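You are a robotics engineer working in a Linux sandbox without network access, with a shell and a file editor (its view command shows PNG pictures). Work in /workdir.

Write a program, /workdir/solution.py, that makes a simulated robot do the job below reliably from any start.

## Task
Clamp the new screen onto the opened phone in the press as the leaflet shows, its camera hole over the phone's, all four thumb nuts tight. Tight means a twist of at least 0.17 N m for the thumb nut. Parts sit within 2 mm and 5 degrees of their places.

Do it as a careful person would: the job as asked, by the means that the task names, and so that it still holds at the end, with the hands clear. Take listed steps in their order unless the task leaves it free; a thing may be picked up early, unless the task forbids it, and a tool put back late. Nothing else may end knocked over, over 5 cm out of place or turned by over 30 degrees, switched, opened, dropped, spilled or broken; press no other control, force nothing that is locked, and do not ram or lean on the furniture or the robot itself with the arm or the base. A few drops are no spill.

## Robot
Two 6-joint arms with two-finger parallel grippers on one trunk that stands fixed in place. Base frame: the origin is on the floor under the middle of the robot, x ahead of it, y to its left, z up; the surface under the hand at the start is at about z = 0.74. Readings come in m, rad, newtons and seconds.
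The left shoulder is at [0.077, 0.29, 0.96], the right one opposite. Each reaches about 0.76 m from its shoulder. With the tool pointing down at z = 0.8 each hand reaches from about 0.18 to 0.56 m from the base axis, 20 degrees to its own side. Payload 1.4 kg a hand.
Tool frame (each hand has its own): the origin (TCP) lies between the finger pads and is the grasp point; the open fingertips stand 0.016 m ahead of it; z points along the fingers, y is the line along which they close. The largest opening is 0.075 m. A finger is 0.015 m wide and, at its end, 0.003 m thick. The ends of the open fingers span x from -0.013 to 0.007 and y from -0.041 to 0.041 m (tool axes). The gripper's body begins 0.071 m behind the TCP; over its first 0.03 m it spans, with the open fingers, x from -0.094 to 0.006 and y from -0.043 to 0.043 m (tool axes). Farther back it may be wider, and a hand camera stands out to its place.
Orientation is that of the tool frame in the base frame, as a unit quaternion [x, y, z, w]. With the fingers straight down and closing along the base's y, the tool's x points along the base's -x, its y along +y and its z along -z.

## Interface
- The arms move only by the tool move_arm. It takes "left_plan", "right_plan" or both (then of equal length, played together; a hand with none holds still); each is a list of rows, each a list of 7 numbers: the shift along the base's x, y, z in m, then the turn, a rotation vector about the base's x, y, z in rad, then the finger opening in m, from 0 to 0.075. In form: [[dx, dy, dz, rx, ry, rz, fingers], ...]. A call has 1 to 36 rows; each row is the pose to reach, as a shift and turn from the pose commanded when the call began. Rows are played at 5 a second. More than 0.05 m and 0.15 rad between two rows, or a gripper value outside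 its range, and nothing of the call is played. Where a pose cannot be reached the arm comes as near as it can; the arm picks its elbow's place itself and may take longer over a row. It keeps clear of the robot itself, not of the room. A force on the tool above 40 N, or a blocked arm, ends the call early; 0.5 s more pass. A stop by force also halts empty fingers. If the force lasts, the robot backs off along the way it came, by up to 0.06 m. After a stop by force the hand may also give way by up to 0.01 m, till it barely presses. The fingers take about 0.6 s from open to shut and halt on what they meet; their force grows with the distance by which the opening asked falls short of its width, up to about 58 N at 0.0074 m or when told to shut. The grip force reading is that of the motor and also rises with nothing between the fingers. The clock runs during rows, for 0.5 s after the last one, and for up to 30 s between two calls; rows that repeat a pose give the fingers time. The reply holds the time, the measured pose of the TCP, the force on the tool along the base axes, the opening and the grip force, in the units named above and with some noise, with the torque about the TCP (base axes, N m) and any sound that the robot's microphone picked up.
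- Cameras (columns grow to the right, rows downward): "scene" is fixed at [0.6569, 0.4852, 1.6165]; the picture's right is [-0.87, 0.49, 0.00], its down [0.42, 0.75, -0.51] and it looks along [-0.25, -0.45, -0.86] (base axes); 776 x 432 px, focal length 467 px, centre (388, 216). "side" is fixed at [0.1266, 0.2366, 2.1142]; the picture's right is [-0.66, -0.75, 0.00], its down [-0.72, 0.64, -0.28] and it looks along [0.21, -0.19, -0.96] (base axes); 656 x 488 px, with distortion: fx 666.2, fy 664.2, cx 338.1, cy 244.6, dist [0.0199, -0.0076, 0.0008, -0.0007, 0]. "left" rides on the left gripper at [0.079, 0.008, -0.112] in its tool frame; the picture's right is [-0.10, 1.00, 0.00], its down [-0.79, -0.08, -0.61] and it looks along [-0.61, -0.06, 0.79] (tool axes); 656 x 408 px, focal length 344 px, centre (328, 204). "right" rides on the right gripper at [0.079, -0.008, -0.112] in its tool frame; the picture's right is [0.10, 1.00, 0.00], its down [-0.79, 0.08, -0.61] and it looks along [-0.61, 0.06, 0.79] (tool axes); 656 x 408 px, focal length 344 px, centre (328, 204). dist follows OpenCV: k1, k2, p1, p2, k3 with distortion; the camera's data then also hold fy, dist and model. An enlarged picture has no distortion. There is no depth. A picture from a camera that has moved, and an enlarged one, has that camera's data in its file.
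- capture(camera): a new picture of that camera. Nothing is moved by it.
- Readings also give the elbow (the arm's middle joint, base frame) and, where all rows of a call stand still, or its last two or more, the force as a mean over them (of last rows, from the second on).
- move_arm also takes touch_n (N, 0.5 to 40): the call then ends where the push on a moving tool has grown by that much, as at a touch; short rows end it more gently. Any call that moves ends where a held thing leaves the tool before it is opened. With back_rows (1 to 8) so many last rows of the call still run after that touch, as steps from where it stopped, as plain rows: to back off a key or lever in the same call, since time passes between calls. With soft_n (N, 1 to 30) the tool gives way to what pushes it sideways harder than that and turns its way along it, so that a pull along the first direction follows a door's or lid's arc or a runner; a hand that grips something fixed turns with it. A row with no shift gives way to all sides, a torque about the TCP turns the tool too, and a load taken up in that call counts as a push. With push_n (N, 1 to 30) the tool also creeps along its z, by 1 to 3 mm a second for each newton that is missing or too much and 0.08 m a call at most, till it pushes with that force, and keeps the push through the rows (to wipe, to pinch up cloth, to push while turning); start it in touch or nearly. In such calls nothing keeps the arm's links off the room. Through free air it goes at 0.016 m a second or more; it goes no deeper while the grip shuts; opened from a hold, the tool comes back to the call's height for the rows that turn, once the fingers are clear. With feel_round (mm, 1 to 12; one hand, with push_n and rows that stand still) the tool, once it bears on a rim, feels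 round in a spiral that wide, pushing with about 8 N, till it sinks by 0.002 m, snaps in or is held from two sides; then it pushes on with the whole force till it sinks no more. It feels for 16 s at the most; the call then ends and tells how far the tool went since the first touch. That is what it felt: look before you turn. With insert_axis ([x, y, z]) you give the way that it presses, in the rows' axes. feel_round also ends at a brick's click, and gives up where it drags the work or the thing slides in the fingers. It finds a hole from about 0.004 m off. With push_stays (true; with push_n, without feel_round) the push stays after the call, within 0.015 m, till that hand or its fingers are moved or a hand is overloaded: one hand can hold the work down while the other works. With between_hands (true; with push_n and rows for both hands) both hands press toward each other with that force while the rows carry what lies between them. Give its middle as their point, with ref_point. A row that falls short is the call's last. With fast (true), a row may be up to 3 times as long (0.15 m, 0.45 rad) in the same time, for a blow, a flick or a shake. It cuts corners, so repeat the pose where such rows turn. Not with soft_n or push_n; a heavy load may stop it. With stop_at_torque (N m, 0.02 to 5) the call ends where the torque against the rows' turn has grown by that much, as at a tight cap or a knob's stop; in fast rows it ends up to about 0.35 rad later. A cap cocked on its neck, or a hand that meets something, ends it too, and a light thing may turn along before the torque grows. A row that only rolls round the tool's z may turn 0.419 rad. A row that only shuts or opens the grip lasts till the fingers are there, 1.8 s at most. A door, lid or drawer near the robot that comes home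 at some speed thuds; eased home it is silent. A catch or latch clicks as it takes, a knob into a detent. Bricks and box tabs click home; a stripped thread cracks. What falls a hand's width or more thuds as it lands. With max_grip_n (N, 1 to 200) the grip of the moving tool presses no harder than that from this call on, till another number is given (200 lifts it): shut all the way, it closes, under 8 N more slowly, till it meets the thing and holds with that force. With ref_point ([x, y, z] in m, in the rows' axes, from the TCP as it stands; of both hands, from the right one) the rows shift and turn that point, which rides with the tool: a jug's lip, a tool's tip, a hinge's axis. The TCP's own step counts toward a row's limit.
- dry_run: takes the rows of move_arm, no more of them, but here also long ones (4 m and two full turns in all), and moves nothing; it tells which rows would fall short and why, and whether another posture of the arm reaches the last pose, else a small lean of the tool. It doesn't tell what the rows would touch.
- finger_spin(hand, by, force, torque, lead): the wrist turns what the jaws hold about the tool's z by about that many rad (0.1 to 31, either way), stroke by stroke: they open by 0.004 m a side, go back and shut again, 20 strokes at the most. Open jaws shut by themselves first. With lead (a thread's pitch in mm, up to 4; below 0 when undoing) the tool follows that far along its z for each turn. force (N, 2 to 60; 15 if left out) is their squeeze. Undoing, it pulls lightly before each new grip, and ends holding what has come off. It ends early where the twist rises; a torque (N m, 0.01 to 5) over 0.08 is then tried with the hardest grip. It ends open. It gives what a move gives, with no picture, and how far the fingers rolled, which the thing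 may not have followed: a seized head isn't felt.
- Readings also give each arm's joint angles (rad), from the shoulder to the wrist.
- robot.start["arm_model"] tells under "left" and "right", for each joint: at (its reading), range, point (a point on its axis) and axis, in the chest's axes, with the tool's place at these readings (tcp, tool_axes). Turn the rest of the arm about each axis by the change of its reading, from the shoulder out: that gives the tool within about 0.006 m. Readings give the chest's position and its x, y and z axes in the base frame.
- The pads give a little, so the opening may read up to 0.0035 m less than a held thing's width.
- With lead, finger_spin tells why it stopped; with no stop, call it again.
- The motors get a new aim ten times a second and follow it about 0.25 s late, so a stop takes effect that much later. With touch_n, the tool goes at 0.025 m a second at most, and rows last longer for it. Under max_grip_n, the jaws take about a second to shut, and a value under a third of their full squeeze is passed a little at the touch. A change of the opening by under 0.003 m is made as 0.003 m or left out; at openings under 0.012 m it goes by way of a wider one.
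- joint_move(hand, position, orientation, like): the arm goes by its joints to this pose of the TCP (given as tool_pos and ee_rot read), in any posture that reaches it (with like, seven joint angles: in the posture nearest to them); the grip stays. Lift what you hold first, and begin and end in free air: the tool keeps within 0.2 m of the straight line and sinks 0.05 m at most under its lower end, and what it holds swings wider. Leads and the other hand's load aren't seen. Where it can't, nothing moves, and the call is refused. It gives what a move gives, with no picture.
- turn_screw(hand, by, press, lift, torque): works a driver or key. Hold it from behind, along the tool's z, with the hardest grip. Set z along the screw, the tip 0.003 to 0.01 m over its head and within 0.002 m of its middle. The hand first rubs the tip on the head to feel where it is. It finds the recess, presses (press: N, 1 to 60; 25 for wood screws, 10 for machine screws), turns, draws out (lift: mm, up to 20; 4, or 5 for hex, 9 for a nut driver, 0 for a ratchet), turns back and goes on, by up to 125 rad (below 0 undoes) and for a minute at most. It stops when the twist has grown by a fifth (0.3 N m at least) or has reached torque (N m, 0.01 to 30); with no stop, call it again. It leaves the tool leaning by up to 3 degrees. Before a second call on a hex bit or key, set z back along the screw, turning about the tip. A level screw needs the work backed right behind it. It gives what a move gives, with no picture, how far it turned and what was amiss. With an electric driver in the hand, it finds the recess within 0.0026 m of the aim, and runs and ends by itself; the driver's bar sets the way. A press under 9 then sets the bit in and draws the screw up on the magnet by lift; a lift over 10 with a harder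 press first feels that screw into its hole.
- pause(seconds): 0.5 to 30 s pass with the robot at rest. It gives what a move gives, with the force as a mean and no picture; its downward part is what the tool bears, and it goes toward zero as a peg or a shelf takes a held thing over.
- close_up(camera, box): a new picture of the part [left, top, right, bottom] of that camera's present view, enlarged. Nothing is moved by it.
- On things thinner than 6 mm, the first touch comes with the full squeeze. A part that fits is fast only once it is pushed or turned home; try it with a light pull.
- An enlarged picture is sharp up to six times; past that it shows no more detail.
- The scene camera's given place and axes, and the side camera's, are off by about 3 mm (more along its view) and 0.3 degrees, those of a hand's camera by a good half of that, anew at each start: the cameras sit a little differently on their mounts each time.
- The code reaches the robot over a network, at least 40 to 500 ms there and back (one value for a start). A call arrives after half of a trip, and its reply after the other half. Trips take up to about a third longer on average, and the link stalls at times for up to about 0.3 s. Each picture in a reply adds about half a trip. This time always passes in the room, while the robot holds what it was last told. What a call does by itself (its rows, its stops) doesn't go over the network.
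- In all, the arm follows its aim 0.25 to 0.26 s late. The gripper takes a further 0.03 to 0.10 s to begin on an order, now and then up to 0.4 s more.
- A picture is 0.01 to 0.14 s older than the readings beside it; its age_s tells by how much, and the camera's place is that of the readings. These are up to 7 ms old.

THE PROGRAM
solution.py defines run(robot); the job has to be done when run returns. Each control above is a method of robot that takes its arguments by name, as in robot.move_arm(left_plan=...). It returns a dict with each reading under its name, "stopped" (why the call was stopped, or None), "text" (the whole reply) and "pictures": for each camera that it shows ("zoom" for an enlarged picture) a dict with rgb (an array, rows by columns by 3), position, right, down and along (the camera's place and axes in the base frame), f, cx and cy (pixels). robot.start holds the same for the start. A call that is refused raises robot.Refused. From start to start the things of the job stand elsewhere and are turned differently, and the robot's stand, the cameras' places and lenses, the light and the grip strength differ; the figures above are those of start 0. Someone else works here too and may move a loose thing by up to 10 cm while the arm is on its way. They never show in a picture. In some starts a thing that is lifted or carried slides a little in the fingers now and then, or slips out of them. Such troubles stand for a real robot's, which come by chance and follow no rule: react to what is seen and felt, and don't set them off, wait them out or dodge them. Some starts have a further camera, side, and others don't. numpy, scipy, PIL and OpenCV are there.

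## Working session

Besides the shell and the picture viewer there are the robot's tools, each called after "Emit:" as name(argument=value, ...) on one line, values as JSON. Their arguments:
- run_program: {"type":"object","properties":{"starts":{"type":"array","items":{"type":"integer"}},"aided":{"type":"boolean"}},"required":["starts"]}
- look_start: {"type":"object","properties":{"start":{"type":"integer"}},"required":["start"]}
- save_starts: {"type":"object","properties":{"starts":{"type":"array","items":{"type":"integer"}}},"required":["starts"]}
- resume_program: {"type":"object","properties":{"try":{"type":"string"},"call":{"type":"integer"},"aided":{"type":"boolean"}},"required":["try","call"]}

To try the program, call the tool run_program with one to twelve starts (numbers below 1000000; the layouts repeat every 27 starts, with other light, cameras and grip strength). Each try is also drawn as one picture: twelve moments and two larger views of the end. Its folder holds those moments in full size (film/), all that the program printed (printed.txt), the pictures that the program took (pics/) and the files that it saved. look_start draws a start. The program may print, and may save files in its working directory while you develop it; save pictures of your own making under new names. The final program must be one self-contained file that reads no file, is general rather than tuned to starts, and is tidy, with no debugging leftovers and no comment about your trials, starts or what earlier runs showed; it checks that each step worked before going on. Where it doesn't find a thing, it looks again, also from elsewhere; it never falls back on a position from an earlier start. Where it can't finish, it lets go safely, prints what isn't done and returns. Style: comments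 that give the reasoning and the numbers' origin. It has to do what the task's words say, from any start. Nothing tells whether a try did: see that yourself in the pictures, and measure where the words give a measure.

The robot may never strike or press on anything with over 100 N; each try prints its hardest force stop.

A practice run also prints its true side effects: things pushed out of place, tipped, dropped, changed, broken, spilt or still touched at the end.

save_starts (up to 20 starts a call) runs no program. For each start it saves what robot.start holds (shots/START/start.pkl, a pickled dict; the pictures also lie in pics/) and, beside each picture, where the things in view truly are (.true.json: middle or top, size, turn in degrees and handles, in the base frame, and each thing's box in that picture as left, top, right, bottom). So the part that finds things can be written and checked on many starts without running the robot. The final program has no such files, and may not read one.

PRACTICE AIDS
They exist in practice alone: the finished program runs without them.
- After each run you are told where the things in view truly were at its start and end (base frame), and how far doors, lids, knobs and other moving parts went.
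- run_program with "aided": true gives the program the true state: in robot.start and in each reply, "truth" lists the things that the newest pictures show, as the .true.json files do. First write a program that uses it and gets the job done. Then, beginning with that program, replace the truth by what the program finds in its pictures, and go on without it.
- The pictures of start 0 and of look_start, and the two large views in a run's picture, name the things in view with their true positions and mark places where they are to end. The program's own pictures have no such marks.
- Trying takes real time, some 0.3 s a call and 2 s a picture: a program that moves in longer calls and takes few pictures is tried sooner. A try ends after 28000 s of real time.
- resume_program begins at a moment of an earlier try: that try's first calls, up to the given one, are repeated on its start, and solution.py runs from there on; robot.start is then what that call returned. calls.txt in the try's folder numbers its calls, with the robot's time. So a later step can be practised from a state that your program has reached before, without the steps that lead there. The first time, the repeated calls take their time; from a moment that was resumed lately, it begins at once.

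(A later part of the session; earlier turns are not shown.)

```bash
cd /workdir; python3 - <<'E'
from PIL import Image, ImageDraw
d='runs/059_start1010/pics/'
names=['254_right','260_zoom','270_scene','286_right','289_zoom','295_zoom']
W=Image.new('RGB',(1500,700))
for i,n in enumerate(names):
    im=Image.open(d+n+'.png').convert('RGB'); im.thumbnail((500,350))
    ImageDraw.Draw(im).text((4,4),n,fill=(255,255,0))
    W.paste(im,((i%3)*500,(i//3)*350))
W.save('/tmp/slip1010.png')
E
for s in 20 21 25; do echo $s; ls runs/058_start$s/pics | grep -E "(right|left|scene).png" | sort -n | tr '\n' ' '; echo; done
```

```text
20
000_left.png 000_right.png 000_scene.png 001_scene.png 023_scene.png 040_left.png 050_right.png 057_right.png 121_left.png 141_left.png 152_scene.png 166_left.png 222_left.png 275_left.png 323_left.png 366_right.png 401_right.png 406_right.png 411_scene.png 419_right.png 460_left.png 
21
000_left.png 000_right.png 000_scene.png 001_scene.png 026_scene.png 043_left.png 054_right.png 061_right.png 126_left.png 144_left.png 155_scene.png 169_left.png 224_left.png 277_right.png 323_left.png 367_right.png 409_right.png 450_right.png 455_right.png 460_scene.png 467_right.png 
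25
000_left.png 000_right.png 000_scene.png 001_scene.png 026_scene.png 056_left.png 066_right.png 073_right.png 135_left.png 154_scene.png 178_left.png 179_scene.png 184_left.png 189_left.png 207_left.png 217_scene.png 237_left.png 290_right.png 338_right.png 394_right.png 433_right.png 468_right.png 517_right.png 522_right.png 527_scene.png 543_right.png 
```

View /tmp/slip1010.png

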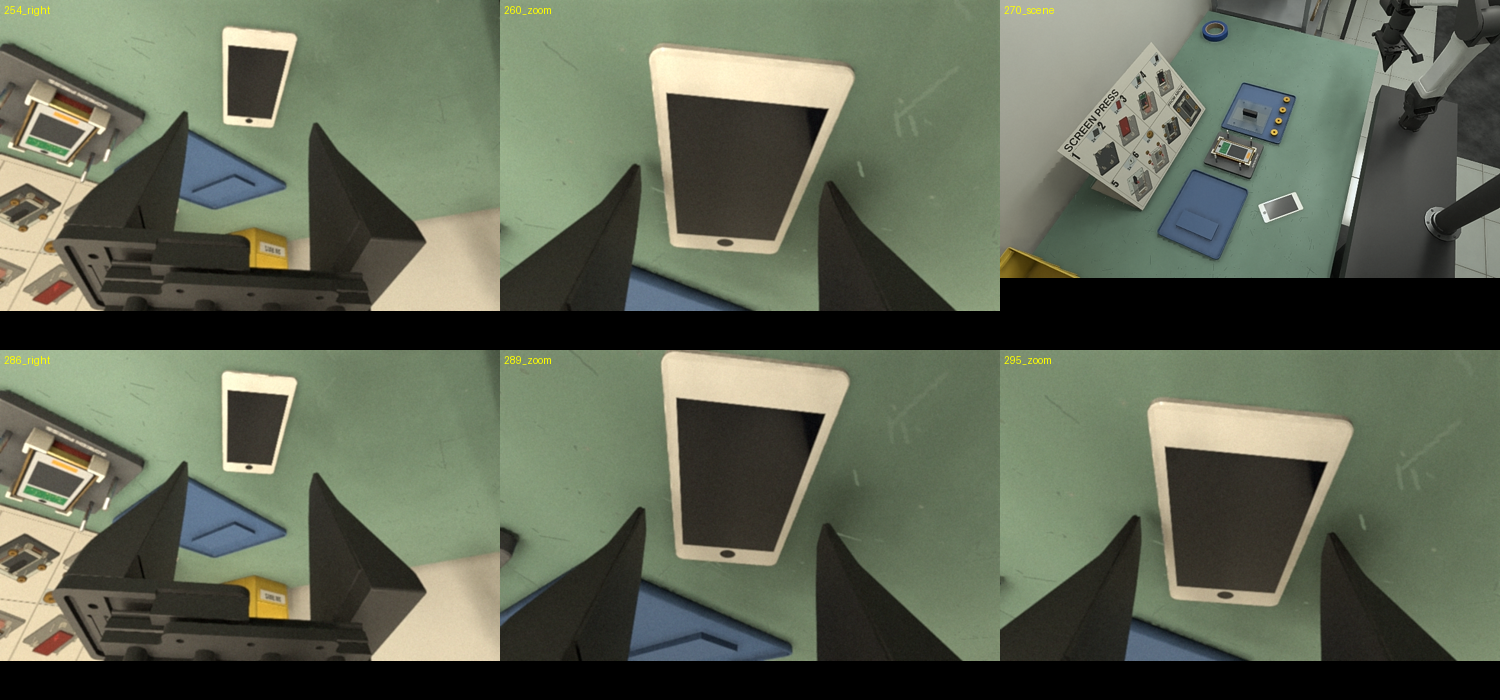

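```bash
cd /workdir; python3 - <<'E'
from PIL import Image, ImageDraw
rows=[('20',['401_right','406_right','411_scene','419_right']),('21',['450_right','455_right','460_scene','467_right']),('25',['517_right','522_right','527_scene','543_right']),('25',['135_left','154_scene','178_left','179_scene'])]
W=Image.new('RGB',(1920,1200))
for r,(s,names) in enumerate(rows):
  for i,n in enumerate(names):
    im=Image.open(f'runs/058_start{s}/pics/{n}.png').convert('RGB'); im.thumbnail((480,300))
    ImageDraw.Draw(im).text((4,4),s+' '+n,fill=(255,255,0))
    W.paste(im,(i*480,r*300))
W.save('/tmp/nuttrouble.png')
E
```

```text
(no output)
```

View /tmp/nuttrouble.png

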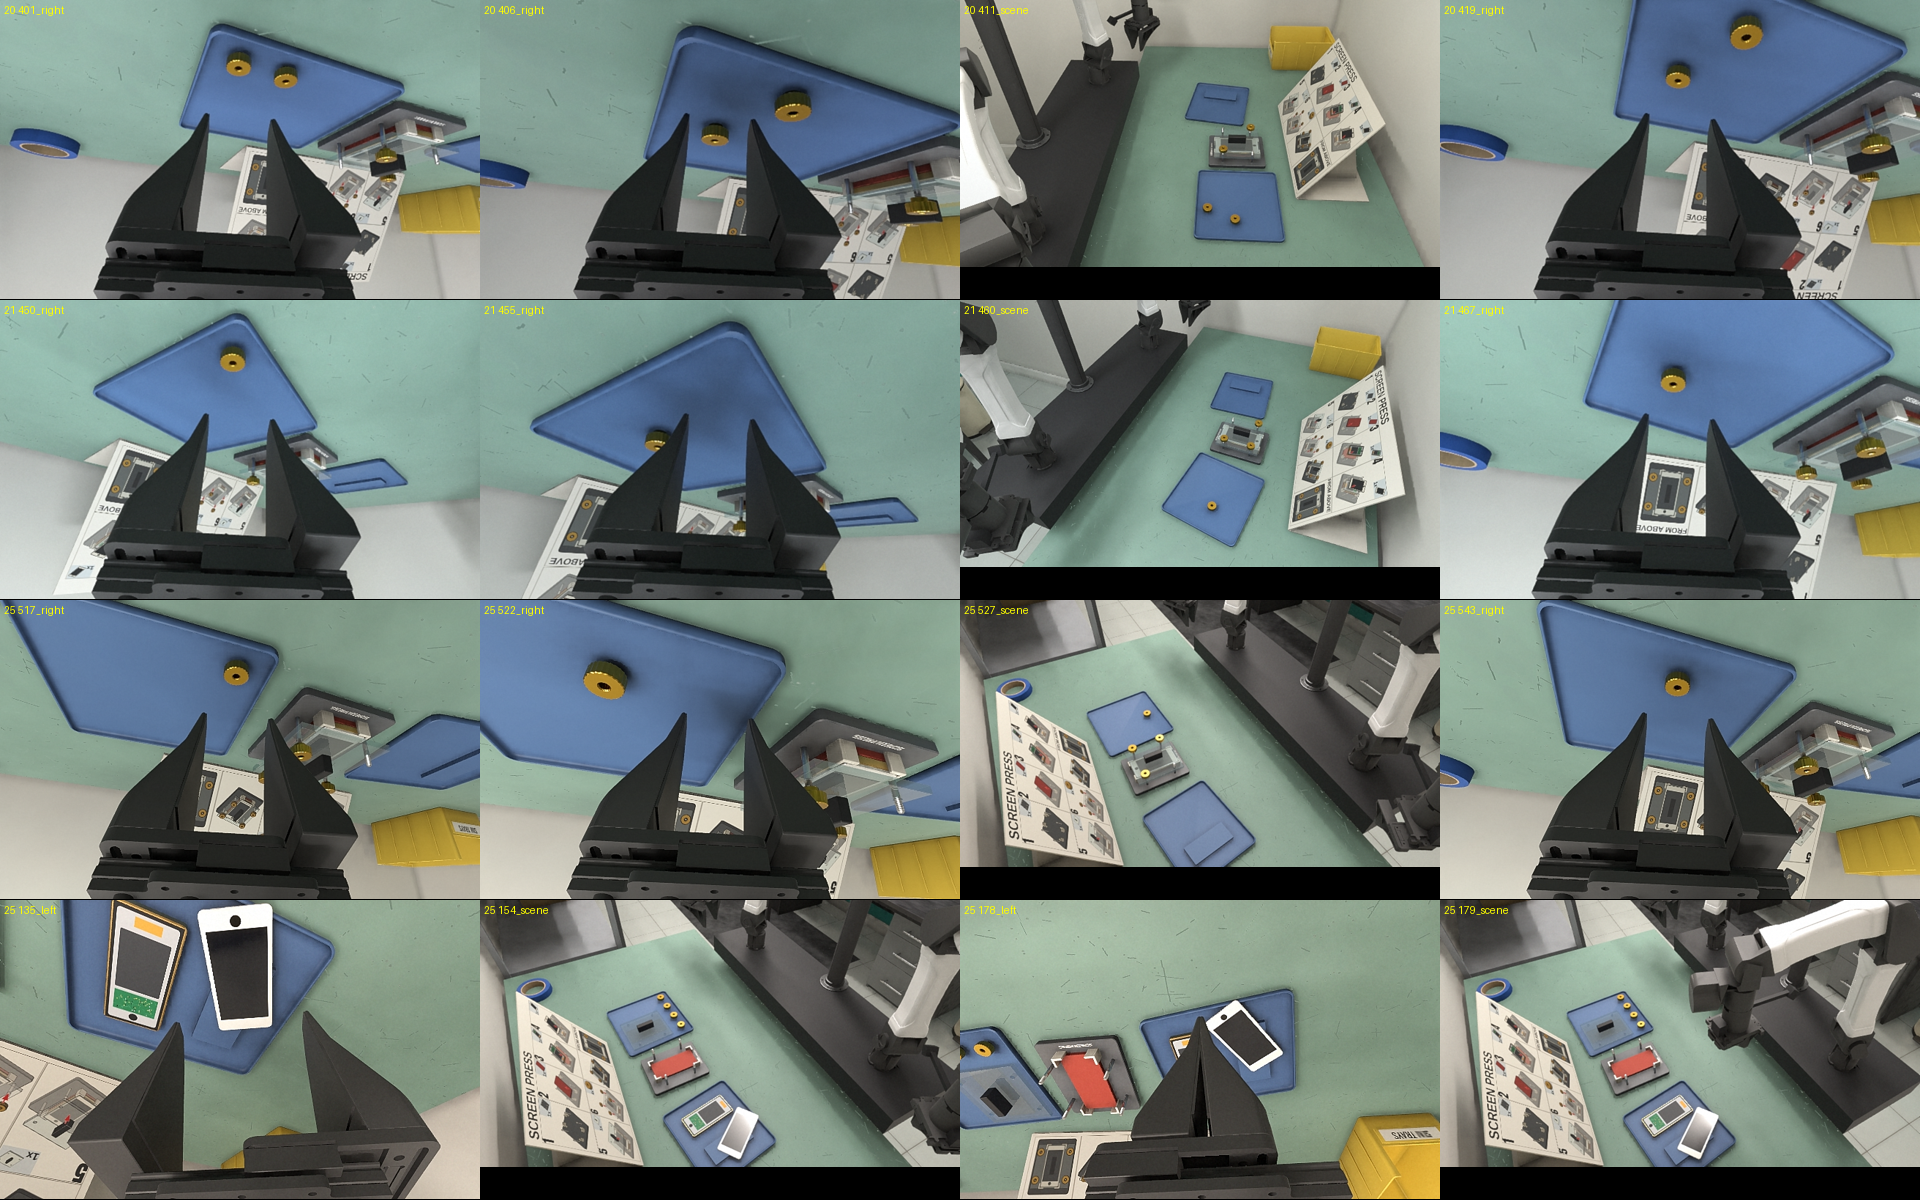

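```bash
cd /workdir; python3 -m py_compile solution.py && echo compiles; grep -n -E "^(import|from) " solution.py; grep -n -i -E "\bopen\(|pickle|\.load\(|imread|imwrite|\.save\(|truth|debug|TODO|start [0-9]" solution.py; grep -n "print(" solution.py; md5sum solution.py
```

```text
compiles
11:from collections import Counter
13:import cv2
14:import numpy as np
15:from scipy.spatial import ConvexHull
16:from scipy.spatial.transform import Rotation
1782:                print(f'Trouble in {words}: {trouble}.')
1794:            print(f'Trouble in clearing the hands: {trouble}.')
1797:        print(f'Not done: {", ".join(left)}.')
1799:        print(f'The screen is clamped on; all four nuts hold against {TWIST} N m.')
ce3f40ad133bd375cbd87b104a9c72d7  solution.py
```

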